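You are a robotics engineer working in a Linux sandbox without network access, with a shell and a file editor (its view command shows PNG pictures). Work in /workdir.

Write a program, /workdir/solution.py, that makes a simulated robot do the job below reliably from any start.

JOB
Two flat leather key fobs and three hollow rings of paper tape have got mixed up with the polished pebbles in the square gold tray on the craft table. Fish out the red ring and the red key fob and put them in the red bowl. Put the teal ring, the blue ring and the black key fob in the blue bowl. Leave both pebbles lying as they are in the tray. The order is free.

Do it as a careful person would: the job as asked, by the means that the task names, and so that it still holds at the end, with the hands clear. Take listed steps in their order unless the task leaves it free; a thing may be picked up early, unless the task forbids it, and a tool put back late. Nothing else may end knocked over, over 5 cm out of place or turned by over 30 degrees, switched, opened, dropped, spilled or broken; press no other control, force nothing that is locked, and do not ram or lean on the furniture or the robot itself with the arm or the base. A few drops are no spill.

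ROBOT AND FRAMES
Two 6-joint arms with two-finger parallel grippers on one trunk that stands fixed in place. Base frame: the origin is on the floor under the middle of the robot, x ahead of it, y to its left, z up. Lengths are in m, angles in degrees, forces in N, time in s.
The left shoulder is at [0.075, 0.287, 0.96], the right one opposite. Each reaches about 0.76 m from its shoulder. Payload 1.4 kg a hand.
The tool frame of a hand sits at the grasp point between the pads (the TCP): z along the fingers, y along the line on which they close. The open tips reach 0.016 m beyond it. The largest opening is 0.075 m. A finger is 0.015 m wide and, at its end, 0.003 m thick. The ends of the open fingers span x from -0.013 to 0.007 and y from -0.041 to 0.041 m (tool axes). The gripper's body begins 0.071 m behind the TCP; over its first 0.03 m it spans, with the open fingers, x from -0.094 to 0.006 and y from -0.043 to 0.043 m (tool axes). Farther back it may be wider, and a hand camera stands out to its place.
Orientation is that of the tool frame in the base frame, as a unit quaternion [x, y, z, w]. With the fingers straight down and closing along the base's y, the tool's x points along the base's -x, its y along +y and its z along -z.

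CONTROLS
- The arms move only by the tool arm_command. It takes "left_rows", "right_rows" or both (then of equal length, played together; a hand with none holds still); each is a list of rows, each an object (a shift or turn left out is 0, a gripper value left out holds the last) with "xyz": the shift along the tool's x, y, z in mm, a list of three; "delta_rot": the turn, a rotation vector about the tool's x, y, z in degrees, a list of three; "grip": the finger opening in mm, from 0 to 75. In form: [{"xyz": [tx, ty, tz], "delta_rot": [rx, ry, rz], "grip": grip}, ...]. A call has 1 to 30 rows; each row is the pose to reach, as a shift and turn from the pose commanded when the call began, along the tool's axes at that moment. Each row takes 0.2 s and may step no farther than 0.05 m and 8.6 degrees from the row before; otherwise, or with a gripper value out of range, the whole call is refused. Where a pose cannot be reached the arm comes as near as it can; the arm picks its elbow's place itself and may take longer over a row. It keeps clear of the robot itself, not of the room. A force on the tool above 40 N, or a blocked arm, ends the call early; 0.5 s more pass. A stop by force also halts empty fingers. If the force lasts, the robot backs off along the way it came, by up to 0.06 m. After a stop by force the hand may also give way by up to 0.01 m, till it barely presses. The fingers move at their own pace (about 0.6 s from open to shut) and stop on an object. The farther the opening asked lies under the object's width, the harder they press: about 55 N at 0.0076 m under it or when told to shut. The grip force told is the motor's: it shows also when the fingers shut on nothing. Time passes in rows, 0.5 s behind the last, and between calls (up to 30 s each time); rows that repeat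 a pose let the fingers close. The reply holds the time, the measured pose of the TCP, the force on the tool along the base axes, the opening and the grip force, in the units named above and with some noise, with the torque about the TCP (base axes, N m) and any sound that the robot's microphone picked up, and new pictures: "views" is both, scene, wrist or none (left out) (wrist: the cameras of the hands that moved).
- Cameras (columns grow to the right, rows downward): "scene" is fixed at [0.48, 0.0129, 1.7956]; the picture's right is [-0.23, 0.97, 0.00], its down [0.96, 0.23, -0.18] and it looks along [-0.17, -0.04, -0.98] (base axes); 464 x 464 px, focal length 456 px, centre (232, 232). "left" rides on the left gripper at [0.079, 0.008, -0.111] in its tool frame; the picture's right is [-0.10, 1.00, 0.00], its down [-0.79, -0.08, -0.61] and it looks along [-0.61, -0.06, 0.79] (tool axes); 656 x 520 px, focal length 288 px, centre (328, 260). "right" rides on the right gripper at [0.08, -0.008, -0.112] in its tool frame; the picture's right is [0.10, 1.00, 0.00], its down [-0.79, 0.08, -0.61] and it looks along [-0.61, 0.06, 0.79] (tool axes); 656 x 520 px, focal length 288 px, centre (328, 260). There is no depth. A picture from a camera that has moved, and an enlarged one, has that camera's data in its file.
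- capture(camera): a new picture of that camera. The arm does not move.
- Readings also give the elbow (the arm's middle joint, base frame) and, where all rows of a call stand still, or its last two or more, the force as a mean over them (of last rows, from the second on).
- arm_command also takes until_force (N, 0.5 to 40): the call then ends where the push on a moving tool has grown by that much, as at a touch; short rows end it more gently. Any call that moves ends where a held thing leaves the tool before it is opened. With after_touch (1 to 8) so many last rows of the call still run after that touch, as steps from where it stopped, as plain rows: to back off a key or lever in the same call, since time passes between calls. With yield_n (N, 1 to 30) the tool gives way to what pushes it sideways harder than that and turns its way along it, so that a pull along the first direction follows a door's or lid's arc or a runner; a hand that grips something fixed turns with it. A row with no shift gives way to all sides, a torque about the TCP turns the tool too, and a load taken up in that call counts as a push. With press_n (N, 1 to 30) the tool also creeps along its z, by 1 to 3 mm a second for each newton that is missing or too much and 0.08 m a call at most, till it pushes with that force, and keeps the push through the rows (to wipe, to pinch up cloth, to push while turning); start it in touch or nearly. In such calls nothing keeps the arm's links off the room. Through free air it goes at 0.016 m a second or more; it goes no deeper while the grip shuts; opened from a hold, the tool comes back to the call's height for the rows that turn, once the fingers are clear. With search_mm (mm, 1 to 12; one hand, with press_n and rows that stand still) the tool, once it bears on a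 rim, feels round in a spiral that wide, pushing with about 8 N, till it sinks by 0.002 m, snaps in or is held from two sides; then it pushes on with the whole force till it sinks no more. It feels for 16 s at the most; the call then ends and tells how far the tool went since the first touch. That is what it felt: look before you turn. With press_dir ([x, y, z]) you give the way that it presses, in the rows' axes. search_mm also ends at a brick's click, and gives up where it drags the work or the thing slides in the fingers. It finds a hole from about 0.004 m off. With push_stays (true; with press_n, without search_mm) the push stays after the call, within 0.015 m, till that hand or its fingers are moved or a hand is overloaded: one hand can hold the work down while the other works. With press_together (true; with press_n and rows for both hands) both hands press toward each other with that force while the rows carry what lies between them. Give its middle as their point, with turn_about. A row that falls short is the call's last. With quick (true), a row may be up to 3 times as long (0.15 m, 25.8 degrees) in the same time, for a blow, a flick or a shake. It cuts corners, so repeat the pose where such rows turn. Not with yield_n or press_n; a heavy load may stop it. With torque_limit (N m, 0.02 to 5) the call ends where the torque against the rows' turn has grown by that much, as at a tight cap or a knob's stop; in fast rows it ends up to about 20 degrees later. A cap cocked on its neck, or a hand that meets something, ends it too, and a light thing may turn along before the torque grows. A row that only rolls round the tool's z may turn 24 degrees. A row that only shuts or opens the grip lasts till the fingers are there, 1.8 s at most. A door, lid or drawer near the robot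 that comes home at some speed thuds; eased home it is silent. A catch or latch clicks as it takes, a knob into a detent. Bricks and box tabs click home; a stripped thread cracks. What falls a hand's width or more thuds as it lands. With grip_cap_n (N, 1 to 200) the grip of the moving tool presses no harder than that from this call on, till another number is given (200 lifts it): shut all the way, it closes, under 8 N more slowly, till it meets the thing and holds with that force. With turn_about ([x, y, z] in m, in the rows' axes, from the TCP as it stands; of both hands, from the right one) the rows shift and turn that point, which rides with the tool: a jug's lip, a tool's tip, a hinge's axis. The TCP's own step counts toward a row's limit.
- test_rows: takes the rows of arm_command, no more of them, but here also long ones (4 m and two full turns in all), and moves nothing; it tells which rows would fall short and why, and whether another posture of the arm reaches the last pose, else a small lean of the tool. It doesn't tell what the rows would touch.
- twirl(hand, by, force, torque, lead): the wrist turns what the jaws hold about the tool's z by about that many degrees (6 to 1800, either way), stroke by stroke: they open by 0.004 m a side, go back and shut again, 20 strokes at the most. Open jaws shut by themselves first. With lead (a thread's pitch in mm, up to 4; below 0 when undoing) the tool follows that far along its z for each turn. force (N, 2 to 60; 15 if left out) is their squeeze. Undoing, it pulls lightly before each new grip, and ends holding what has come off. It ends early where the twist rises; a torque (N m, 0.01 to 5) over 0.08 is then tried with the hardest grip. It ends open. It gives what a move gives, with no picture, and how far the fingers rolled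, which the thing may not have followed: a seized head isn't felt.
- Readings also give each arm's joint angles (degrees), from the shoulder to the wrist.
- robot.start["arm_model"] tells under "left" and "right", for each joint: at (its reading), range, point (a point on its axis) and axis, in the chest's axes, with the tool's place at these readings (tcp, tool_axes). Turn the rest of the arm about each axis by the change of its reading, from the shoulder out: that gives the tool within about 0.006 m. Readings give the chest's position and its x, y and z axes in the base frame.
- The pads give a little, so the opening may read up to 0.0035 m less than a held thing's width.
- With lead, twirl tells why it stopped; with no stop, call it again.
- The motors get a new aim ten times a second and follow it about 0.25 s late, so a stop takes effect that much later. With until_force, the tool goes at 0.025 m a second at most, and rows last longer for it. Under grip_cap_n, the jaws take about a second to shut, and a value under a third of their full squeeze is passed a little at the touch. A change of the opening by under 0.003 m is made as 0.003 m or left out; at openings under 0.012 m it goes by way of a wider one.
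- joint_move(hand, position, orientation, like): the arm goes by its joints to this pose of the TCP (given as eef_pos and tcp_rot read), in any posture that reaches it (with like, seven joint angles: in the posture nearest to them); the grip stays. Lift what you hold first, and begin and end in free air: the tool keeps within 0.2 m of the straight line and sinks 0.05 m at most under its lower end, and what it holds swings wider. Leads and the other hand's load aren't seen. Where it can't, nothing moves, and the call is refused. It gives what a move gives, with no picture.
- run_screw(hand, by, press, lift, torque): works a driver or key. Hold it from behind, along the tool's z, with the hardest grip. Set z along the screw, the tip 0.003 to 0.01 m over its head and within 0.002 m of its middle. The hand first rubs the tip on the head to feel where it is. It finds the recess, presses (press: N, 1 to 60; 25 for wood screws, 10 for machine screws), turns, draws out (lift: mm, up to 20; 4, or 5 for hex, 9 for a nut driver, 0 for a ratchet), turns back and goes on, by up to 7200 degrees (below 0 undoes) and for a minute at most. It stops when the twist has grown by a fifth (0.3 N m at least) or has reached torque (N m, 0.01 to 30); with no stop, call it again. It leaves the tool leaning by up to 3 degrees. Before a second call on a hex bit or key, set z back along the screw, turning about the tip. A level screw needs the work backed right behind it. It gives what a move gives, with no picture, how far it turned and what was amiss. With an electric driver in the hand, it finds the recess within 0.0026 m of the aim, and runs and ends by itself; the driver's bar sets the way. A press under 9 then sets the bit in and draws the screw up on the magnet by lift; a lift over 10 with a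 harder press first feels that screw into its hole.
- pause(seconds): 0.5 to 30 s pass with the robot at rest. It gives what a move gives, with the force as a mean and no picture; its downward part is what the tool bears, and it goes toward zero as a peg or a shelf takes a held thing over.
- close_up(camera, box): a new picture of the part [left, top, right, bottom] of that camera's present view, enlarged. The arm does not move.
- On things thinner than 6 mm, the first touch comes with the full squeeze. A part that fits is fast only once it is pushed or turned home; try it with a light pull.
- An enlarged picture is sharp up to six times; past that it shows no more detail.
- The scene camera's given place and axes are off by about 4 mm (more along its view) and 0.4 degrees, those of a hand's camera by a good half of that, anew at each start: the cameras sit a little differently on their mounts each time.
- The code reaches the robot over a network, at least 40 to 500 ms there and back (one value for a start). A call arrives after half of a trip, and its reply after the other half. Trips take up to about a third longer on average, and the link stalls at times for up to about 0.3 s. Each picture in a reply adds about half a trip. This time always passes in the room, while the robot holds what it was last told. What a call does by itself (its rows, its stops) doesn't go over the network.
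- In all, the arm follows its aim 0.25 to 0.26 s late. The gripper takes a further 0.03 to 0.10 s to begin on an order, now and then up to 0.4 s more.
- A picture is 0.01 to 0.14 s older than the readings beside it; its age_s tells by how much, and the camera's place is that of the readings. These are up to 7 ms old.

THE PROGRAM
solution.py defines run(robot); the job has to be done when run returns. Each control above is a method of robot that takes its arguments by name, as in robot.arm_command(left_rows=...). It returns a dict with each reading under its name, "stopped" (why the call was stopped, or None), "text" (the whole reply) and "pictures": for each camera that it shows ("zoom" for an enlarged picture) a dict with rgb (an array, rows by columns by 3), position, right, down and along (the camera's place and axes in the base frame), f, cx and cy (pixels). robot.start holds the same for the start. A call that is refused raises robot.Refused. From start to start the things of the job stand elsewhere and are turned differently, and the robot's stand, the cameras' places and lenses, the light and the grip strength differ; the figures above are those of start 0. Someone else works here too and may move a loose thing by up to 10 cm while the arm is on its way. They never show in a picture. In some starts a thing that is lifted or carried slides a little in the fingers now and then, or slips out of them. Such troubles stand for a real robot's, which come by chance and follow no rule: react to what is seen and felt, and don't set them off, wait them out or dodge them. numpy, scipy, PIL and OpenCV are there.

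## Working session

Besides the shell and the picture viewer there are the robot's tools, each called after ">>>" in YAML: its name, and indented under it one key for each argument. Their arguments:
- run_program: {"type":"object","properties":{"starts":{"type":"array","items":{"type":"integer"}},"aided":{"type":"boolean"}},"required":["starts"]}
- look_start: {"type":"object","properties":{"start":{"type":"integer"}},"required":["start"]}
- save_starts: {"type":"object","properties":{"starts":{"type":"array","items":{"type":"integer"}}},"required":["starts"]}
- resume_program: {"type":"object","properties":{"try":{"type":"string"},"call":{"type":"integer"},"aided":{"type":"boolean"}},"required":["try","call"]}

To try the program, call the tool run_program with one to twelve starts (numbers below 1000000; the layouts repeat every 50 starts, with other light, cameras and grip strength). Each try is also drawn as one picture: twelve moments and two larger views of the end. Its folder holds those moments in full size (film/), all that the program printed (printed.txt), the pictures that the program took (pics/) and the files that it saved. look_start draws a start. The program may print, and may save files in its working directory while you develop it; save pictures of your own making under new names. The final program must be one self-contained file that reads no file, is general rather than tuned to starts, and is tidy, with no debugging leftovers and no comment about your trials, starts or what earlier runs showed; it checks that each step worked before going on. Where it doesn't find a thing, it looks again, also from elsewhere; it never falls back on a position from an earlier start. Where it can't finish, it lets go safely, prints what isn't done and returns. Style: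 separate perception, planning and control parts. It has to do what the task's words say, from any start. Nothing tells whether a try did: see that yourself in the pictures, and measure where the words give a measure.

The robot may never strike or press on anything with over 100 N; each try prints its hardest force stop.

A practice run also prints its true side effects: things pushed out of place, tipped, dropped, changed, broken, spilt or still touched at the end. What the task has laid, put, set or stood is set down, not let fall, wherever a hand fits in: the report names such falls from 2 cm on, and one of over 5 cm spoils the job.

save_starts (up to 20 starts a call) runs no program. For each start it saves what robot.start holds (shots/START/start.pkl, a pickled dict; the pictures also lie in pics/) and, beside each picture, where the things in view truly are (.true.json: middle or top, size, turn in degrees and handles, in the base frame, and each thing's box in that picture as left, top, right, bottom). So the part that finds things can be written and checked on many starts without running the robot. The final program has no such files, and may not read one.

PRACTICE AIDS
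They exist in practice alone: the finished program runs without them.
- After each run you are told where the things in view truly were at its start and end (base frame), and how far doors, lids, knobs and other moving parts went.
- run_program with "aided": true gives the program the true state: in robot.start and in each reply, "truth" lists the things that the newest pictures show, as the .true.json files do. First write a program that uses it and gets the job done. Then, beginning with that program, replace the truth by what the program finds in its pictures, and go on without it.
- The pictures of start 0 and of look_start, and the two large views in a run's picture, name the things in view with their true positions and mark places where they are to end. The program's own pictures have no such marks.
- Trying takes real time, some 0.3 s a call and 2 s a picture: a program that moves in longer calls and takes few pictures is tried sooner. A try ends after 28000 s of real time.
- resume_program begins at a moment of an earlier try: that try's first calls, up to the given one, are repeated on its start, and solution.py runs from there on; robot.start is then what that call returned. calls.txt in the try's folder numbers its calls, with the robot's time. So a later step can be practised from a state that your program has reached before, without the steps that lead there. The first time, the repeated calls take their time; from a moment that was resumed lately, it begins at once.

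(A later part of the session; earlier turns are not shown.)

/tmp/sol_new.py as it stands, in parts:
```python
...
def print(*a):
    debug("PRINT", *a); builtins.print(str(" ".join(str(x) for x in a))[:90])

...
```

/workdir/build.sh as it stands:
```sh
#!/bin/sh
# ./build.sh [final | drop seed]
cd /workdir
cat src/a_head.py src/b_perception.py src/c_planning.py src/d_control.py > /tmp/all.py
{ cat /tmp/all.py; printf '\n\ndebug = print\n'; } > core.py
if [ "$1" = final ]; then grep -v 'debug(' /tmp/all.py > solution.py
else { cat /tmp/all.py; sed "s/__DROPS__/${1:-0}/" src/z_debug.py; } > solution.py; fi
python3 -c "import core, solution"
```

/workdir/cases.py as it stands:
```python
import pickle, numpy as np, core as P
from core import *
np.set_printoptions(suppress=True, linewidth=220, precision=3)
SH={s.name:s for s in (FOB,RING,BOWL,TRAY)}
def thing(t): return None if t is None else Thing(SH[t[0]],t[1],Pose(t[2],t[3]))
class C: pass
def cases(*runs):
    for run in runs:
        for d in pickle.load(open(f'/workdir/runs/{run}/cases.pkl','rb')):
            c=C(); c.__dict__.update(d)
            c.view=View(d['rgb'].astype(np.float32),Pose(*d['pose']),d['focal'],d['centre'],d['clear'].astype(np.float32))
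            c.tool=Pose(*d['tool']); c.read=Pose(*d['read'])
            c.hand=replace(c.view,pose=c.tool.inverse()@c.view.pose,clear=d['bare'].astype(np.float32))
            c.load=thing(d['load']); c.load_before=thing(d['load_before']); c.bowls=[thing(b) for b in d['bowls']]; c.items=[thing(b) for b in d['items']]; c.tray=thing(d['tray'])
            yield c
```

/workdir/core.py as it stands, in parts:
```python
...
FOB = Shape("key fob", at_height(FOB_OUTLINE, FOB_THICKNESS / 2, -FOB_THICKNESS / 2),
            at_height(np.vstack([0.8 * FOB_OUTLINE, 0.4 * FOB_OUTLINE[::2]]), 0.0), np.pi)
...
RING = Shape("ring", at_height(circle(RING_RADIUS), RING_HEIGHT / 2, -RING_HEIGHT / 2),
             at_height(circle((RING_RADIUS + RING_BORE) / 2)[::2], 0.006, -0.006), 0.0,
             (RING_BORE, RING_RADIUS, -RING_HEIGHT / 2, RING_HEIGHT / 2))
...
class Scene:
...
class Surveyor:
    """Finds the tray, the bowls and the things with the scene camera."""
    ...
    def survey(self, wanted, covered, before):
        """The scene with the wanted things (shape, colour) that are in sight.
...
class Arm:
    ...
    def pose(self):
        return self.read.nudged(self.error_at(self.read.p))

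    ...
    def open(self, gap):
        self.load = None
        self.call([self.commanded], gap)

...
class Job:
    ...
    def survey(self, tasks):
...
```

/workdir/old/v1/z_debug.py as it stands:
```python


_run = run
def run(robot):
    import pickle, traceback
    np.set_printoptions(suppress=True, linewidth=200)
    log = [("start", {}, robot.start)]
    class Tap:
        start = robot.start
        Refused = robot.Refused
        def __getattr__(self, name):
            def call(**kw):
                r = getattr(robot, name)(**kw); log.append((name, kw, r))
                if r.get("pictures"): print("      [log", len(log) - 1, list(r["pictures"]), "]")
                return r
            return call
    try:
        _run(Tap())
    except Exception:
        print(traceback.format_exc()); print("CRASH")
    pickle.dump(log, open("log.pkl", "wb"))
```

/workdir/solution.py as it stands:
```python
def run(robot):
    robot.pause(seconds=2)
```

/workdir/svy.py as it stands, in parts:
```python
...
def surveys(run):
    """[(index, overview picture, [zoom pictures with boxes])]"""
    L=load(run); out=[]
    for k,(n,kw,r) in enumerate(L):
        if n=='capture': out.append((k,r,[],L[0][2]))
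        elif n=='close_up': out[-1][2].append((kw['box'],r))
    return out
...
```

```bash
cd /workdir && sed -n 280,523p src/d_control.py; cat src/z_debug.py
```

```text
class Job:
    def __init__(self, robot):
        self.arms = [Arm(robot, side) for side in ("left", "right")]
        self.surveyor = Surveyor(robot)
        self.scene = Scene()
        # The flat fobs go first, so that the rings come to lie on them.
        self.tasks = [Task(FOB, "red", "red"), Task(RING, "red", "red"),
                      Task(FOB, "black", "blue"), Task(RING, "teal", "blue"), Task(RING, "blue", "blue")]

    def arms_near(self, point):
        """Both arms, the nearer first."""
        return sorted(self.arms, key=lambda arm: apart(arm.kinematics.shoulder, point))

    # ---- knowing where things are

    def survey(self, tasks):
        self.scene = self.surveyor.survey([(task.shape, task.colour) for task in tasks],
                                          [task.name for task in tasks if task.done], self.scene)
        if self.scene.tray is None:
            raise Setback("the tray is not to be seen")
        for task in tasks:
            if task.name in self.scene.items:
                self.note(task, self.scene.items[task.name])

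    def note(self, task, item):
        self.scene.items[task.name] = item
        bowl = self.scene.bowl_at(item.pose.p)
        task.last_seen = item.pose.p
        task.in_bowl = bowl is not None and bowl.colour == task.bowl
        task.set_down = task.set_down and task.in_bowl

    def look_around(self, shape, colour, points):
        """Seek with the hands' cameras what the scene camera has not found."""
        for point in points:
            arm = self.arms_near(point)[0]
            vantage = plan_look(arm, point)
            if vantage is None:
                continue
            arm.swing(vantage, gap=FULL_GAP)
            view = arm.look()
            arm.park()
            search, level = (find, BOWL_RIM_Z) if shape is BOWL else (find_anyhow, self.scene.floor_at(point))
            quality, thing = search(view, Thing.lying(shape, colour, point, level), 0.12)
            debug(f"    look around {point.round(3)} {quality:.2f} {thing.pose.p.round(3)}")
            if quality > SEEN + 0.1:
                self.scene.views[thing.name] = view
                return thing
        raise Setback(f"the {colour} {shape.name} is not to be seen")

    def sight_item(self, arm, item, radius, strict):
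        """Find the item with the hand's camera, and from it the hand. Gives the item's refined pose."""
        view = arm.look().behind(self.scene.screens)
        quality, seen = recognise(view, item, radius, self.scene.views[item.name])
        debug(f"    seen {quality:.2f} {((seen.pose.p - item.pose.p) * 1e3).round(1)} tilt {seen.tilt / DEG:.0f}")
        for bowl in self.scene.bowls.values():
            # What lies in or behind a bowl is hard to make out; then the bowl tells where the hand is.
            if quality < WELL_SEEN and apart(bowl.pose.p, item.pose.p) < BOWL_RADIUS + 0.035:
                if self.sight_bowl(arm, view, bowl, radius) is bowl:
                    return item
        if quality < SEEN + 0.15 * strict or apart(seen.pose.p, item.pose.p) > radius:
            raise Setback(f"the {item.name} is not where it was")
        raised_by = max(seen.pose.p[2] - item.pose.p[2] - 0.012, 0)  # it may lie on something
        level = item.tilt < 1 * DEG and seen.tilt < 3 * arm.uncertainty[3] + 2 * DEG and not raised_by
        expected = item.at(Pose(item.pose.p + raised_by * UP, (seen.levelled() if level else seen).pose.R))
        landmarks = self.scene.landmarks(item)
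        fit = locate_camera(view, expected, seen, landmarks, RESTING if level else TUMBLED, arm.uncertainty)
        debug(f"    support {np.round(fit.support, 2)} sight {np.round(fit.sight, 1)} tilt {fit.things[0].tilt / DEG:.0f} moved {((fit.things[0].pose.p - item.pose.p) * 1e3).round(1)}")
        for thing, support, sight in zip(landmarks, fit.support[1:], fit.sight[1:]):
            if strict and support < 0.3 and sight > 0.7:
                raise Setback(f"the {thing.name} is not where it was")
        arm.learn(view, fit.view)
        return fit.things[0] if fit.things[0].tilt > 4 * DEG else fit.things[0].levelled()

    def sight_bowl(self, arm, view, bowl, radius):
        """Find the bowl in a picture of the hand's camera, and from it the hand. Gives the bowl as seen, or None."""
        quality, seen = find(view, bowl, radius, freedom=ROCKING)
        debug(f"    bowl {quality:.2f} {((seen.pose.p - bowl.pose.p) * 1e3).round(1)} tilt {seen.tilt / DEG:.0f}")
        if quality < SEEN:
            return None
        if apart(seen.pose.p, bowl.pose.p) > MOST_DRIFT:
            return bowl.shifted((seen.pose.p - bowl.pose.p) * (1, 1, 0))
        arm.learn(view, locate_camera(view, bowl, seen, [], SURVEYED, arm.uncertainty).view)
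        return bowl

    # ---- planning

    def release_in_bowl(self, arm, task, load, gap):
        bowl = self.scene.bowls[task.bowl]
        more_rings = any(other.shape is RING and other.bowl == task.bowl for other in self.tasks if other is not task)
        return plan_release(arm, self.scene, load, gap, bowl_seats(arm, self.scene, load, bowl, more_rings), bowl)

    def release_in_tray(self, arm, task, load, gap):
        shoulder = self.arms_near(self.scene.bowls[task.bowl].pose.p)[0].kinematics.shoulder
        return plan_release(arm, self.scene, load, gap, tray_seats(self.scene, load, shoulder), self.scene.tray)

    def plan(self, task, item, arms, like=None):
        """The cheapest way to take the item and bring it to its bowl or nearer to it; `like` is a grasp to keep to."""
        def extra_cost(grasp):
            cost = 2.5 * sum(abs(line @ grasp.tool.R[:, 1]) > 0.9 for line in task.failed_lines)
            return cost + (angle_between(like.tool.R, grasp.tool.R) / (20 * DEG) if like else 0)

        best = Plan(None, None, False, np.inf)
        for arm in arms:
            grasps = plan_grasp(arm, self.scene, item, extra_cost)
            for direct, planner in ((True, self.release_in_bowl), (False, self.release_in_tray)):
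                for grasp in grasps[:8]:
                    cost = grasp.cost + DETOUR_COST * (not direct)
                    if cost < best.cost - 1:
                        load = item.at(grasp.tool.inverse() @ item.pose)
                        release = planner(arm, task, load, grasp.width + RELEASE_GAP)
                        if release and cost + release.cost < best.cost:
                            best = Plan(arm, grasp, direct, cost + release.cost)
            if best.cost < DETOUR_COST:
                break
        if best.arm is None:
            raise Setback(f"there is no way to take the {item.name}")
        debug(f"    plan {best.arm.side} direct {best.direct} lean {lean_of(best.grasp.tool) / DEG:.0f} closing {best.grasp.tool.R[:2, 1].round(2)} width {best.grasp.width:.3f} gap {best.grasp.gap:.3f} cost {best.grasp.cost:.1f} of {best.cost:.1f}")
        return best

    # ---- acting

    def pick(self, task, item, plan):
        """Take hold of the item. Gives the plan as it was carried out."""
        arm, strict = plan.arm, task.tries < MOST_TRIES / 2
        for _ in range(3):
            arm.swing(raised(plan.grasp.tool, plan.grasp.gap, CLEAR_Z), gap=plan.grasp.gap)
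            item = self.sight_item(arm, item, 0.03, strict)
            before, plan = plan, self.plan(task, item, [arm], like=plan.grasp)
            if angle_between(before.grasp.tool.R, plan.grasp.tool.R) < 25 * DEG:
                break
        else:
            raise Setback(f"it is not clear how the {item.name} lies")
        grasp = plan.grasp
        arm.hover(grasp.tool, max(TRAY_RIM_Z, item.bottom + 0.012), grasp.gap)
        closer = self.sight_item(arm, item, 0.012, strict)
        line, leeway = grasp.tool.R[:, 1], 0.004 + 0.008 * np.sin(closer.tilt)
        if abs(np.ptp(closer.corners @ line) - np.ptp(item.corners @ line)) > leeway:
            raise Setback(f"the {item.name} does not lie as it did")
        grasp.tool = grasp.tool.shifted(closer.pose.p - item.pose.p)
        task.failed_lines.append(line)
        if arm.descend(grasp.tool, beyond=0.003 * grasp.on_floor) > 0.006:
            raise Setback(f"the fingers are held up above the {item.name}")
        arm.shut()
        debug(f"    gap {arm.gap} force {arm.reply[arm.side + '_gripper_force']} at {(arm.pose.step_to(grasp.tool)[:3] * 1e3).round(1)}")
        if not arm.holding or abs(arm.gap - grasp.width + 0.001) > leeway:
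            arm.open(grasp.gap)
            raise Setback(f"the fingers missed the {item.name}")
        task.failed_lines.pop()
        task.set_down = task.in_bowl = False
        arm.load = closer.at(arm.pose.inverse() @ closer.pose.shifted((arm.pose.p - grasp.tool.p) @ line * line))
        return plan

    def carry_to_bowl(self, arm, task):
        """Bring the load over its bowl, following the bowl if it has been moved. Gives the way to release it."""
        for _ in range(4):
            bowl, gap = self.scene.bowls[task.bowl], arm.release_gap
            release = self.release_in_bowl(arm, task, arm.load, gap)
            if release is None:
                break
            debug(f"    release cost {release.cost:.1f} lean {lean_of(release) / DEG:.0f} closing {release.R[:2, 1].round(2)} seat {((release.seat - bowl.pose.p) * 1e3).round(1)}")
            arm.carry_over(release.tool(gap, arm.load))
            seen = self.sight_bowl(arm, arm.look(), bowl, 0.12)
            if seen is bowl:
                return release
            if seen:
                self.scene.shift_bowl(bowl, seen.pose.p - bowl.pose.p)
            elif aside := plan_look(arm, self.scene.tray.pose.p):
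                arm.carry_over(aside)
                self.survey([other for other in self.tasks if other.done])
        raise Setback(f"the {task.name} cannot be brought to the {task.bowl} bowl")

    def set_into_bowl(self, arm, task):
        """Set the load down in its bowl. Where it comes to rest too high, lift it and aim again."""
        for most_height in (0.006, 0.006, 0.018):
            release, bowl = self.carry_to_bowl(arm, task), self.scene.bowls[task.bowl]
            arm.hover(release.tool(arm.release_gap, arm.load), BOWL_RIM_Z)
            in_place = self.sight_bowl(arm, arm.look(), bowl, 0.02) in (bowl, None)
            if in_place and arm.descend(release.tool(arm.release_gap, arm.load), beyond=0.001) < most_height:
                arm.release()
                task.set_down = True
                return
        raise Setback(f"the {task.name} is held up above its place")

    def transfer(self, task):
        tray = self.scene.tray.pose.p
        if task.bowl not in self.scene.bowls:
            sides = [tray + (x, y, 0) for x in (-0.05, 0.08) for y in (0.28, -0.28)]
            self.scene.bowls[task.bowl] = self.look_around(BOWL, task.bowl, sides)
        bowl = self.scene.bowls[task.bowl]
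        if task.name not in self.scene.items:
            points = (task.last_seen, bowl.pose.p, tray, (bowl.pose.p + tray) / 2)
            self.note(task, self.look_around(task.shape, task.colour, [point for point in points if point is not None]))
            if task.done:
                return
        item = self.scene.items[task.name]
        plan = self.pick(task, item, self.plan(task, item, self.arms_near(bowl.pose.p)))
        arm = plan.arm
        try:
            if plan.direct:
                self.set_into_bowl(arm, task)
            elif release := self.release_in_tray(arm, task, arm.load, arm.release_gap):
                arm.put_down(release.tool(arm.release_gap, arm.load), 0.018)
        finally:
            task.last_seen = arm.pose.p
            if arm.load:
                arm.let_go(plan.grasp.tool)

    def next_task(self):
        """Look at the table with the hands out of the way and choose what to try next; None if nothing is left."""
        for arm in self.arms:
            arm.park()
        self.survey(self.tasks)
        undone = [task for task in self.tasks if not task.done and task.tries < MOST_TRIES]
        # A stubborn thing waits till the others are gone.
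        return min(undone, key=lambda task: task.tries // 3, default=None)

    def run(self):
        for _ in range((MOST_TRIES + MOST_REGRIPS + 1) * len(self.tasks)):
            try:
                task = self.next_task()
                if task is None:
                    break
                task.regrips += task.in_bowl
                task.tries += not task.in_bowl
                debug("TASK", task.name, task.tries)
                self.transfer(task)
            except Setback as setback:
                print(f"Setback: {setback}")
        self.report()

    def report(self):
        for task in self.tasks:
            if not task.in_bowl:
                print(f"Not done: the {task.name} was not seen in the {task.bowl} bowl.")
            elif not task.set_down:
                print(f"The {task.name} is in the {task.bowl} bowl, but it slipped in and could not be set down anew.")
        if all(task.in_bowl and task.set_down for task in self.tasks):
            print("Done: all five things were set down and seen in their bowls.")


def run(robot):
    Job(robot).run()


import builtins, pickle, traceback, time, random
_lines = []
def debug(*a):
    _lines.append(" ".join(str(x) for x in a))
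def print(*a):
    debug("PRINT", *a); builtins.print(str(" ".join(str(x) for x in a))[:90])

import base64
DROPS = __DROPS__
RESUME = ""
_run = run
def run(robot):
    np.set_printoptions(suppress=True, linewidth=200)
    log = [("start", {}, robot.start)]
    class Tap:
        start = robot.start
        Refused = robot.Refused
        def __getattr__(self, name):
            def call(**kw):
                r = getattr(robot, name)(**kw)
                if r.get("pictures"):
                    debug("      [log", len(log), list(r["pictures"]), "]")
                log.append((name, kw, r))
                return r
            return call
    if DROPS:
        rng = random.Random(int(1e4 * robot.start["left_eef_pos"][0]) + int(1e6 * robot.start["right_eef_pos"][1]) + DROPS)
        dropped = set()
        follow = Arm.follow
        def dropping(self, path, pace, gap=None):
            if self.load and len(path) > 10 and self.load.name not in dropped and apart(path[0].p, path[-1].p) > 0.05:
                dropped.add(self.load.name)
                k = rng.randrange(3, len(path))
                follow(self, path[:k], pace, gap)
                debug("TEST DROP", self.load.name, self.pose.p.round(3))
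                load, self.load = self.load, None
                self.call([self.commanded], self.gap + 0.012)
                self.call([self.commanded], 0.0)
                self.load = load
                raise Setback("test drop")
            follow(self, path, pace, gap)
        Arm.follow = dropping
    if RESUME:
        Tap.start = pickle.loads(base64.b64decode(RESUME))
        log[0] = ("start", {}, Tap.start)
        init = Job.__init__
        def resumed(self, r):
            init(self, r)
            for arm in self.arms:
                arm.reply = robot.start
                arm.commanded = arm.read
        Job.__init__ = resumed
    t = time.process_time()
    try:
        _run(Tap())
    except Exception:
        debug(traceback.format_exc()); builtins.print("CRASH", traceback.format_exc()[-300:])
    debug("cpu", time.process_time() - t)
    open("debug.txt", "w").write("\n".join(_lines) + "\n")
    pickle.dump(log, open("log.pkl", "wb"))
```

```bash
cd /workdir && ./build.sh 0 && cat t16.py && cat brief.sh && cat lg.py && ls runs | tail -30 && grep -n "TASK\|PRINT\|TEST\|log .*scene" runs/019_start55/debug.txt | head -70
```

```text
# re-run logged surveys: t16.py out.png run:k,k
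from cases import *; from viz import *; import svy, sys, time
ims=[]
W=[(FOB,'red'),(RING,'red'),(FOB,'black'),(RING,'teal'),(RING,'blue')]
for spec in sys.argv[2:]:
    run,ks=spec.split(':')[:2]; ks=[int(k) for k in ks.split(',')]; cov=spec.split(':')[2].split(',') if spec.count(':')>1 else []
    for sv in svy.surveys(run):
        if sv[0] not in ks: continue
        print('==',run,sv[0]); t=time.process_time(); sc=Surveyor(svy.Cam(sv)).survey(W,cov,Scene()); print('cpu',round(time.process_time()-t,1))
        for n,it in sc.items.items():
            if it.tilt>DEG or sc.bowl_at(it.pose.p):
                v=sc.views[n]; m=v.project(it.pose.p); h=0.05*v.scale(it.pose.p)
                ims.append(overlay(P,v,[it],box=(m[0]-h,m[1]-h,m[0]+h,m[1]+h)).resize((320,320)))
if ims: tile(ims,sys.argv[1],5)
#!/bin/sh
# short form of a run's debug.txt
for r in "$@"; do echo "=== $r"; grep -e PRINT -e TASK -e 'TEST' -e 'seen ' -e 'bowl [01]\.[0-9][0-9] \[.*tilt' -e 'in hand' -e 'plan .*direct False' -e 'look around' -e Trace -e Error -e short -e cpu /workdir/runs/$r/debug.txt | cut -c1-110 | awk '/TASK/{printf "\n%s |",$0;next} /seen /&&!/PRINT/{printf " s%s",$2;next} /^    bowl/{printf " b%s",$2;next} /in hand/{printf " h%s",$3;next} {printf " <%s>",$0}'; echo; done
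import pickle, sys, numpy as np
from PIL import Image
def load(run): return pickle.load(open(f'/workdir/runs/{run}/log.pkl','rb'))
def sheet(items, out, cols=3, scale=1.0):
    ims=[]
    for run,k in items:
        L=load(run); r=L[k][2]
        for cam,p in r['pictures'].items():
            im=Image.fromarray(np.asarray(p['rgb']).astype(np.uint8))
            if scale!=1: im=im.resize((int(im.width*scale),int(im.height*scale)),Image.LANCZOS)
            ims.append(im)
    w=max(i.width for i in ims); h=max(i.height for i in ims)
    rows=(len(ims)+cols-1)//cols
    S=Image.new('RGB',(w*min(cols,len(ims)),h*rows))
    for i,im in enumerate(ims): S.paste(im,((i%cols)*w,(i//cols)*h))
    S.save(out); print(S.size)
if __name__=='__main__':
    run=sys.argv[1]; sheet([(run,int(k)) for k in sys.argv[3:]], sys.argv[2])
009_start13
009_start14
010_start12
010_start15
010_start16
010_start17
010_start18
011_start17
012_start15
013_start12
017_start114
017_start115
017_start59
017_start60
017_start65
017_start70152
017_start70158
017_start70164
018_start112
018_start57
018_start58
018_start60
018_start65
018_start70165
019_start51
019_start53
019_start55
019_start61
019_start63
019_start67
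3:      [log 3 ['scene'] ]
16:TASK red key fob 1
46:TEST DROP red key fob [ 0.461 -0.173  0.897]
47:PRINT Setback: test drop
49:      [log 30 ['scene'] ]
62:TASK red key fob 2
63:PRINT Setback: there is no way to take the red key fob
64:      [log 34 ['scene'] ]
77:TASK red key fob 3
78:PRINT Setback: there is no way to take the red key fob
79:      [log 38 ['scene'] ]
92:TASK red ring 1
119:TEST DROP red ring [ 0.487 -0.156  0.889]
120:PRINT Setback: test drop
122:      [log 62 ['scene'] ]
135:TASK red ring 2
140:PRINT Setback: the red ring is not where it was
142:      [log 69 ['scene'] ]
155:TASK red ring 3
156:PRINT Setback: there is no way to take the red ring
157:      [log 73 ['scene'] ]
170:TASK black key fob 1
197:TEST DROP black key fob [0.433 0.275 0.892]
198:PRINT Setback: test drop
200:      [log 97 ['scene'] ]
214:TASK black key fob 1
264:      [log 131 ['scene'] ]
278:TASK teal ring 1
304:TEST DROP teal ring [0.47  0.064 0.894]
305:PRINT Setback: test drop
307:      [log 155 ['scene'] ]
321:TASK teal ring 2
376:      [log 194 ['scene'] ]
389:TASK blue ring 1
415:TEST DROP blue ring [0.412 0.136 0.893]
416:PRINT Setback: test drop
418:      [log 217 ['scene'] ]
432:TASK blue ring 2
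482:      [log 251 ['scene'] ]
495:TASK red key fob 4
496:PRINT Setback: there is no way to take the red key fob
497:      [log 255 ['scene'] ]
510:TASK red key fob 5
511:PRINT Setback: there is no way to take the red key fob
512:      [log 259 ['scene'] ]
525:TASK red key fob 6
526:PRINT Setback: there is no way to take the red key fob
527:      [log 263 ['scene'] ]
540:TASK red ring 4
545:PRINT Setback: the red ring is not where it was
547:      [log 270 ['scene'] ]
560:TASK red ring 5
565:PRINT Setback: the red ring is not where it was
567:      [log 277 ['scene'] ]
580:TASK red ring 6
581:PRINT Setback: there is no way to take the red ring
582:      [log 281 ['scene'] ]
595:TASK red key fob 7
596:PRINT Setback: there is no way to take the red key fob
597:      [log 285 ['scene'] ]
610:TASK red key fob 8
611:PRINT Setback: there is no way to take the red key fob
612:      [log 289 ['scene'] ]
625:TASK red key fob 9
626:PRINT Setback: there is no way to take the red key fob
627:      [log 293 ['scene'] ]
640:TASK red ring 7
647:PRINT Setback: there is no way to take the red ring
649:      [log 300 ['scene'] ]
662:TASK red ring 8
```

```bash
cd /workdir && cat svy.py; cat resume.py; cat ed.py; grep -n "TASK\|PRINT\|TEST\|log .*scene" runs/019_start53/debug.txt | head -70
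```

```text
# replays a logged run with the code that made it, and collects the hand-camera cases and the surveys
import sys, pickle, importlib.util, numpy as np
from lg import load
def surveys(run):
    """[(index, overview picture, [zoom pictures with boxes])]"""
    L=load(run); out=[]
    for k,(n,kw,r) in enumerate(L):
        if n=='capture': out.append((k,r,[],L[0][2]))
        elif n=='close_up': out[-1][2].append((kw['box'],r))
    return out
class Cam:
    """serves a logged survey: a logged close-up if one is near enough, else a blown-up overview"""
    def __init__(s,sv): s.sv=sv; s.start=sv[3]
    def capture(s,camera): return s.sv[1]
    def close_up(s,camera,box):
        for b,r in s.sv[2]:
            if np.abs(np.array(b)-box).max()<=4: return r
        import cv2
        p=dict(s.sv[1]['pictures']['scene']); l,t,r,b=box; z=464/max(r-l,b-t)
        p['rgb']=cv2.resize(np.asarray(p['rgb'])[t:b,l:r],None,fx=z,fy=z,interpolation=cv2.INTER_CUBIC); p['f']*=z; p['cx']=(p['cx']-l)*z; p['cy']=(p['cy']-t)*z
        return {'pictures':{'zoom':p}}
# python3 resume.py run : puts that run's start into the dev build, for resume_program
import sys, base64, pickle
from lg import load
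s=open('solution.py').read().replace('RESUME = ""','RESUME = "'+base64.b64encode(pickle.dumps(load(sys.argv[1])[0][2])).decode()+'"')
open('solution.py','w').write(s); print(len(s))
A,B,C,D,Z=['/workdir/src/'+n for n in('a_head.py','b_perception.py','c_planning.py','d_control.py','z_debug.py')]
def sub(path, old, new):
    s=open(path).read(); assert s.count(old)==1,(path,old,s.count(old)); open(path,'w').write(s.replace(old,new))
def between(path, start, end, new):
    s=open(path).read(); assert s.count(start)==1,(start,s.count(start)); i=s.index(start); j=s.index(end,i); open(path,'w').write(s[:i]+new+s[j:])
3:      [log 3 ['scene'] ]
16:TASK red key fob 1
43:TEST DROP red key fob [ 0.438 -0.21   0.885]
44:PRINT Setback: test drop
47:      [log 28 ['scene'] ]
60:TASK red key fob 1
86:PRINT Setback: stopped in row 7 (right hand): the held thing left the tool; the commanded pose is now the measured one
88:      [log 48 ['scene'] ]
101:TASK red key fob 1
126:PRINT Setback: stopped in row 7 (right hand): the held thing left the tool; the commanded pose is now the measured one
129:      [log 68 ['scene'] ]
142:TASK red ring 1
171:TEST DROP red ring [ 0.455 -0.209  0.889]
172:PRINT Setback: test drop
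174:      [log 94 ['scene'] ]
187:TASK red ring 1
206:PRINT Setback: the fingers are held up above the red ring
209:      [log 108 ['scene'] ]
222:TASK red ring 1
270:      [log 139 ['scene'] ]
283:TASK black key fob 1
314:TEST DROP black key fob [0.449 0.274 0.882]
315:PRINT Setback: test drop
318:      [log 168 ['scene'] ]
332:TASK black key fob 1
333:PRINT Setback: there is no way to take the black key fob
334:      [log 173 ['scene'] ]
348:TASK black key fob 1
349:PRINT Setback: there is no way to take the black key fob
350:      [log 178 ['scene'] ]
364:TASK teal ring 1
390:TEST DROP teal ring [0.5   0.211 0.894]
391:PRINT Setback: test drop
393:      [log 202 ['scene'] ]
408:TASK teal ring 2
435:PRINT Setback: stopped in row 6 (left hand): the held thing left the tool; the commanded pose is now the measured one
437:      [log 225 ['scene'] ]
452:TASK black key fob 2
502:      [log 260 ['scene'] ]
516:TASK teal ring 3
566:      [log 294 ['scene'] ]
579:TASK blue ring 1
606:TEST DROP blue ring [0.422 0.292 0.895]
607:PRINT Setback: test drop
609:      [log 318 ['scene'] ]
622:TASK blue ring 1
670:      [log 349 ['scene'] ]
683:PRINT The red key fob is in the red bowl, but it slipped in and could not be set down anew.
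```

```bash
cd /workdir && python3 lg.py 019_start55 view/a.png 30 31 32 62 63 64 && sed -n 46,78p runs/019_start55/debug.txt && sed -n 119,157p runs/019_start55/debug.txt; python3 lg.py 019_start53 view/b.png 168 169 170 171 172 && sed -n 314,350p runs/019_start53/debug.txt
```

```text
(1392, 928)
TEST DROP red key fob [ 0.461 -0.173  0.897]
PRINT Setback: test drop
      rise -6.2 lag -0.4
      [log 30 ['scene'] ]
      [log 31 ['zoom'] ]
  gold tray 0.98 [ 0.4193 -0.0156  0.845 ] first 0.98
      [log 32 ['zoom'] ]
  red bowl 0.88 [ 0.4924 -0.2364  0.8405] first 0.88
      [log 33 ['zoom'] ]
  blue bowl 1.00 [0.4292 0.3132 0.8405] first 1.00
  red ring 1.00 [ 0.4695 -0.0653  0.812 ] tilt 0
  teal ring 1.00 [0.4696 0.0399 0.812 ] tilt 0
  blue ring 0.85 [ 0.3539 -0.0153  0.812 ] tilt 0
  red key fob 0.96 [ 0.4536 -0.1809  0.8018] tilt 0
  black key fob 1.00 [0.399  0.0498 0.8058] tilt 0
  pebbles [array([ 0.435, -0.013]), array([ 0.509, -0.011])]
TASK red key fob 2
PRINT Setback: there is no way to take the red key fob
      [log 34 ['scene'] ]
      [log 35 ['zoom'] ]
  gold tray 0.98 [ 0.4193 -0.0156  0.845 ] first 0.98
      [log 36 ['zoom'] ]
  red bowl 0.88 [ 0.4924 -0.2364  0.8405] first 0.88
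      [log 37 ['zoom'] ]
  blue bowl 1.00 [0.4292 0.3132 0.8405] first 1.00
  red ring 1.00 [ 0.4695 -0.0653  0.812 ] tilt 0
  teal ring 1.00 [0.4696 0.0399 0.812 ] tilt 0
  blue ring 0.85 [ 0.3539 -0.0153  0.812 ] tilt 0
  red key fob 0.96 [ 0.4536 -0.1809  0.8018] tilt 0
  black key fob 1.00 [0.399  0.0498 0.8058] tilt 0
  pebbles [array([ 0.435, -0.014]), array([ 0.508, -0.012])]
TASK red key fob 3
PRINT Setback: there is no way to take the red key fob
TEST DROP red ring [ 0.487 -0.156  0.889]
PRINT Setback: test drop
      rise -2.2 lag 4.6
      [log 62 ['scene'] ]
      [log 63 ['zoom'] ]
  gold tray 0.95 [ 0.4193 -0.0155  0.845 ] first 0.95
      [log 64 ['zoom'] ]
  red bowl 0.80 [ 0.4924 -0.2364  0.8405] first 0.84
      [log 65 ['zoom'] ]
  blue bowl 1.00 [0.4292 0.3132 0.8405] first 1.00
  red ring 0.90 [ 0.4899 -0.1696  0.808 ] tilt 0
  teal ring 1.00 [0.4696 0.0399 0.812 ] tilt 0
  blue ring 0.85 [ 0.3539 -0.0153  0.812 ] tilt 0
  red key fob 0.88 [ 0.4527 -0.1815  0.8018] tilt 0
  black key fob 1.00 [0.399  0.0498 0.8058] tilt 0
  pebbles [array([ 0.435, -0.013]), array([ 0.509, -0.011])]
TASK red ring 2
    plan right direct True lean 18 closing [1. 0.] width 0.044 gap 0.062 cost 31.0 of 31.0
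      [log 67 ['right'] ]
    seen 0.54 [  8.5 -25.8  11.9] tilt 47
    bowl 0.45 [-2.7 28.7 12.7] tilt 9
PRINT Setback: the red ring is not where it was
      rise -3.8 lag -3.9
      [log 69 ['scene'] ]
      [log 70 ['zoom'] ]
  gold tray 0.95 [ 0.4193 -0.0156  0.845 ] first 0.95
      [log 71 ['zoom'] ]
  red bowl 0.80 [ 0.4924 -0.2364  0.8405] first 0.83
      [log 72 ['zoom'] ]
  blue bowl 1.00 [0.4292 0.3132 0.8405] first 1.00
  red ring 0.91 [ 0.4899 -0.1696  0.808 ] tilt 0
  teal ring 1.00 [0.4697 0.04   0.812 ] tilt 0
  blue ring 0.86 [ 0.3539 -0.0153  0.812 ] tilt 0
  red key fob 0.91 [ 0.4527 -0.1815  0.8018] tilt 0
  black key fob 1.00 [0.399  0.0498 0.8058] tilt 0
  pebbles [array([ 0.434, -0.014]), array([ 0.51 , -0.012])]
TASK red ring 3
PRINT Setback: there is no way to take the red ring
      [log 73 ['scene'] ]
(1392, 928)
TEST DROP black key fob [0.449 0.274 0.882]
PRINT Setback: test drop
      rise 4.6 lag 7.8
      rise -2.7 lag 5.2
      [log 168 ['scene'] ]
      [log 169 ['zoom'] ]
  gold tray 1.00 [ 0.4748 -0.0056  0.845 ] first 0.98
      [log 170 ['zoom'] ]
  red bowl 0.98 [ 0.4301 -0.2371  0.8405] first 1.00
      [log 171 ['zoom'] ]
  blue bowl 0.83 [0.4345 0.3208 0.8405] first 0.83
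  red ring 0.98 [ 0.4313 -0.2364  0.813 ] tilt 0
  teal ring 0.88 [0.5247 0.0499 0.812 ] tilt 0
  blue ring 1.00 [ 0.4092 -0.0056  0.812 ] tilt 0
  red key fob 1.00 [ 0.4228 -0.2253  0.8068] tilt 0
      [log 172 ['zoom'] ]
  black key fob 0.97 [0.4528 0.2806 0.8068] tilt 0
  pebbles [array([ 0.566, -0.004]), array([ 0.49 , -0.002])]
TASK black key fob 1
PRINT Setback: there is no way to take the black key fob
      [log 173 ['scene'] ]
      [log 174 ['zoom'] ]
  gold tray 0.98 [ 0.4748 -0.0056  0.845 ] first 0.97
      [log 175 ['zoom'] ]
  red bowl 1.00 [ 0.4301 -0.2371  0.8405] first 1.00
      [log 176 ['zoom'] ]
  blue bowl 0.83 [0.4345 0.3208 0.8405] first 0.84
  red ring 0.97 [ 0.4313 -0.2364  0.813 ] tilt 0
  teal ring 0.89 [0.5247 0.0499 0.812 ] tilt 0
  blue ring 1.00 [ 0.4092 -0.0056  0.812 ] tilt 0
  red key fob 1.00 [ 0.4228 -0.2253  0.8068] tilt 0
      [log 177 ['zoom'] ]
  black key fob 1.00 [0.4527 0.2806 0.8068] tilt 0
  pebbles [array([ 0.566, -0.004]), array([ 0.49 , -0.002])]
TASK black key fob 1
PRINT Setback: there is no way to take the black key fob
      [log 178 ['scene'] ]
```

View /workdir/view/a.png

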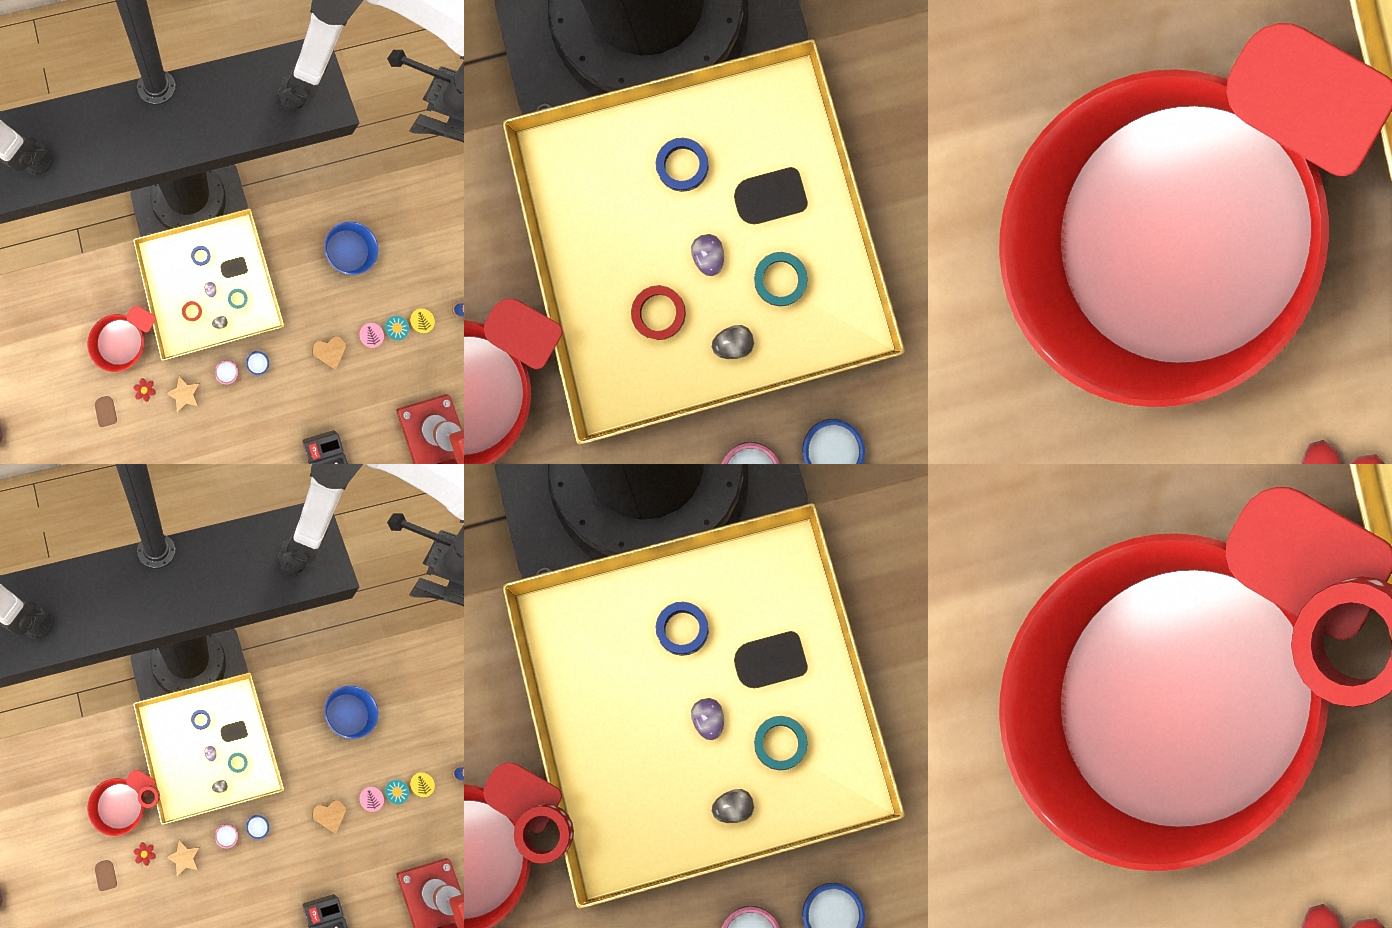

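View /workdir/view/b.png

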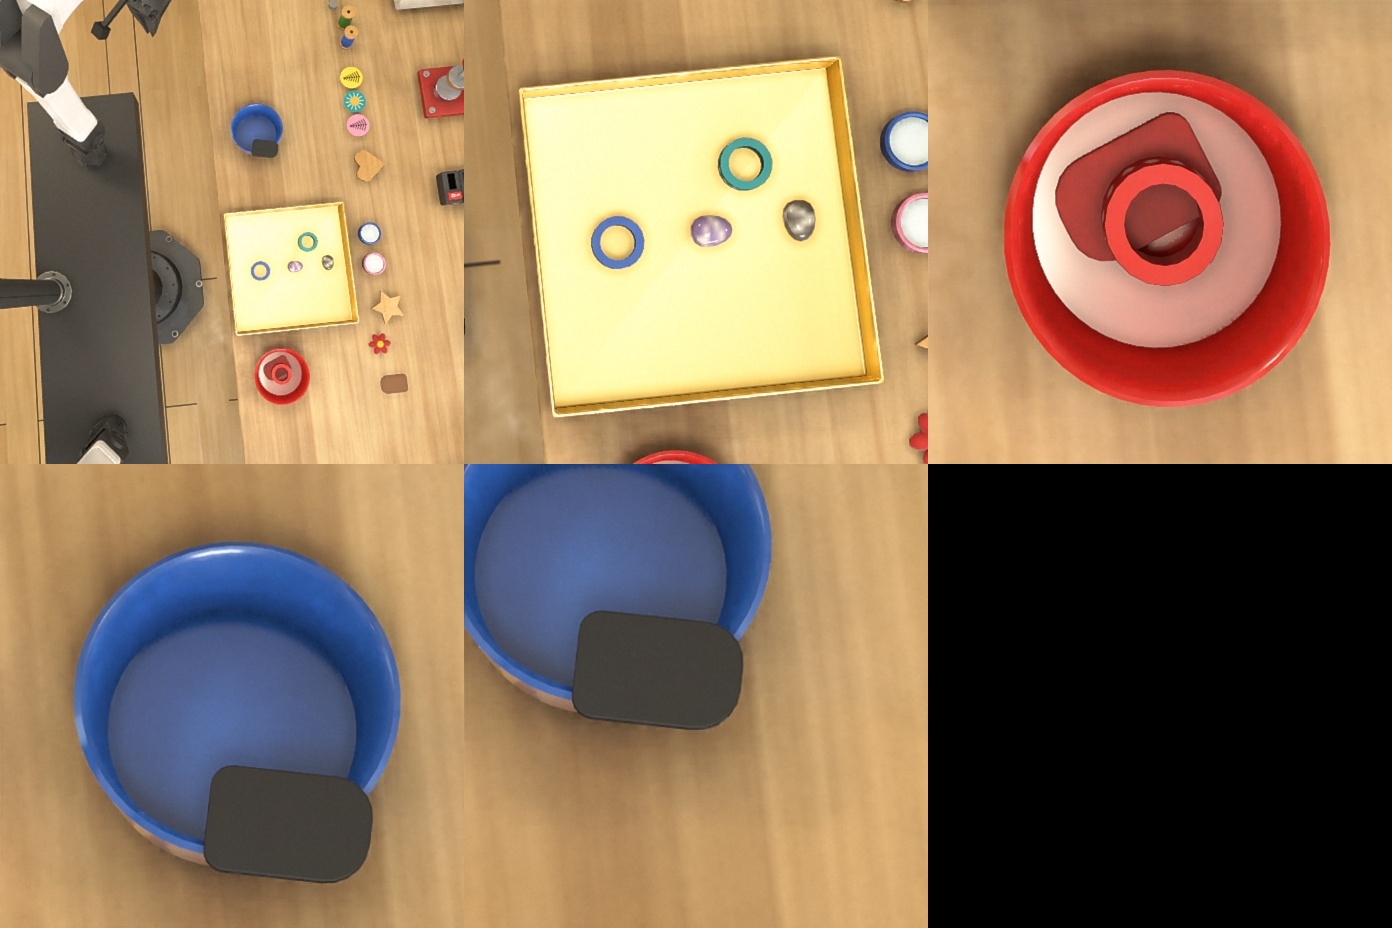

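```bash
cd /workdir && cat cases.py | head -30; cat > t33.py <<'EOF'
# size-based height of every surveyed item: t33.py run...
from cases import *; import svy, sys, pickle
W=[(FOB,'red'),(RING,'red'),(FOB,'black'),(RING,'teal'),(RING,'blue')]
out=[]
for run in sys.argv[2:]:
    last=None
    for sv in svy.surveys(run):
        try:
            P.debug=lambda *a:None
            s=Surveyor(svy.Cam(sv)); sc=s.survey(W,[],Scene())
        except Exception as e:
            print(run,sv[0],'ERR',e); continue
        key=tuple(sorted((n,tuple(np.round(it.pose.p[:2]/0.004))) for n,it in sc.items.items()))
        if key==last: continue
        last=key
        out.append((run,sv[0],sc))
pickle.dump(out,open(sys.argv[1],'wb'))
EOF
(timeout 560 python3 t33.py /tmp/sc_a.pkl 019_start53 019_start51 019_start61 > /tmp/a.log 2>&1 &) ; timeout 560 python3 t33.py /tmp/sc_b.pkl 019_start63 019_start67 018_start57 > /tmp/b.log 2>&1; sleep 20; tail -3 /tmp/a.log /tmp/b.log; ls -la /tmp/sc_*.pkl
```

```text
import pickle, numpy as np, core as P
from core import *
np.set_printoptions(suppress=True, linewidth=220, precision=3)
SH={s.name:s for s in (FOB,RING,BOWL,TRAY)}
def thing(t): return None if t is None else Thing(SH[t[0]],t[1],Pose(t[2],t[3]))
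class C: pass
def cases(*runs):
    for run in runs:
        for d in pickle.load(open(f'/workdir/runs/{run}/cases.pkl','rb')):
            c=C(); c.__dict__.update(d)
            c.view=View(d['rgb'].astype(np.float32),Pose(*d['pose']),d['focal'],d['centre'],d['clear'].astype(np.float32))
            c.tool=Pose(*d['tool']); c.read=Pose(*d['read'])
            c.hand=replace(c.view,pose=c.tool.inverse()@c.view.pose,clear=d['bare'].astype(np.float32))
            c.load=thing(d['load']); c.load_before=thing(d['load_before']); c.bowls=[thing(b) for b in d['bowls']]; c.items=[thing(b) for b in d['items']]; c.tray=thing(d['tray'])
            yield c
-rw-r--r-- 1 agent agent 370460892 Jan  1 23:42 /tmp/sc_a.pkl
-rw-r--r-- 1 agent agent 313600091 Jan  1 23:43 /tmp/sc_b.pkltail: option used in invalid context -- 3
```

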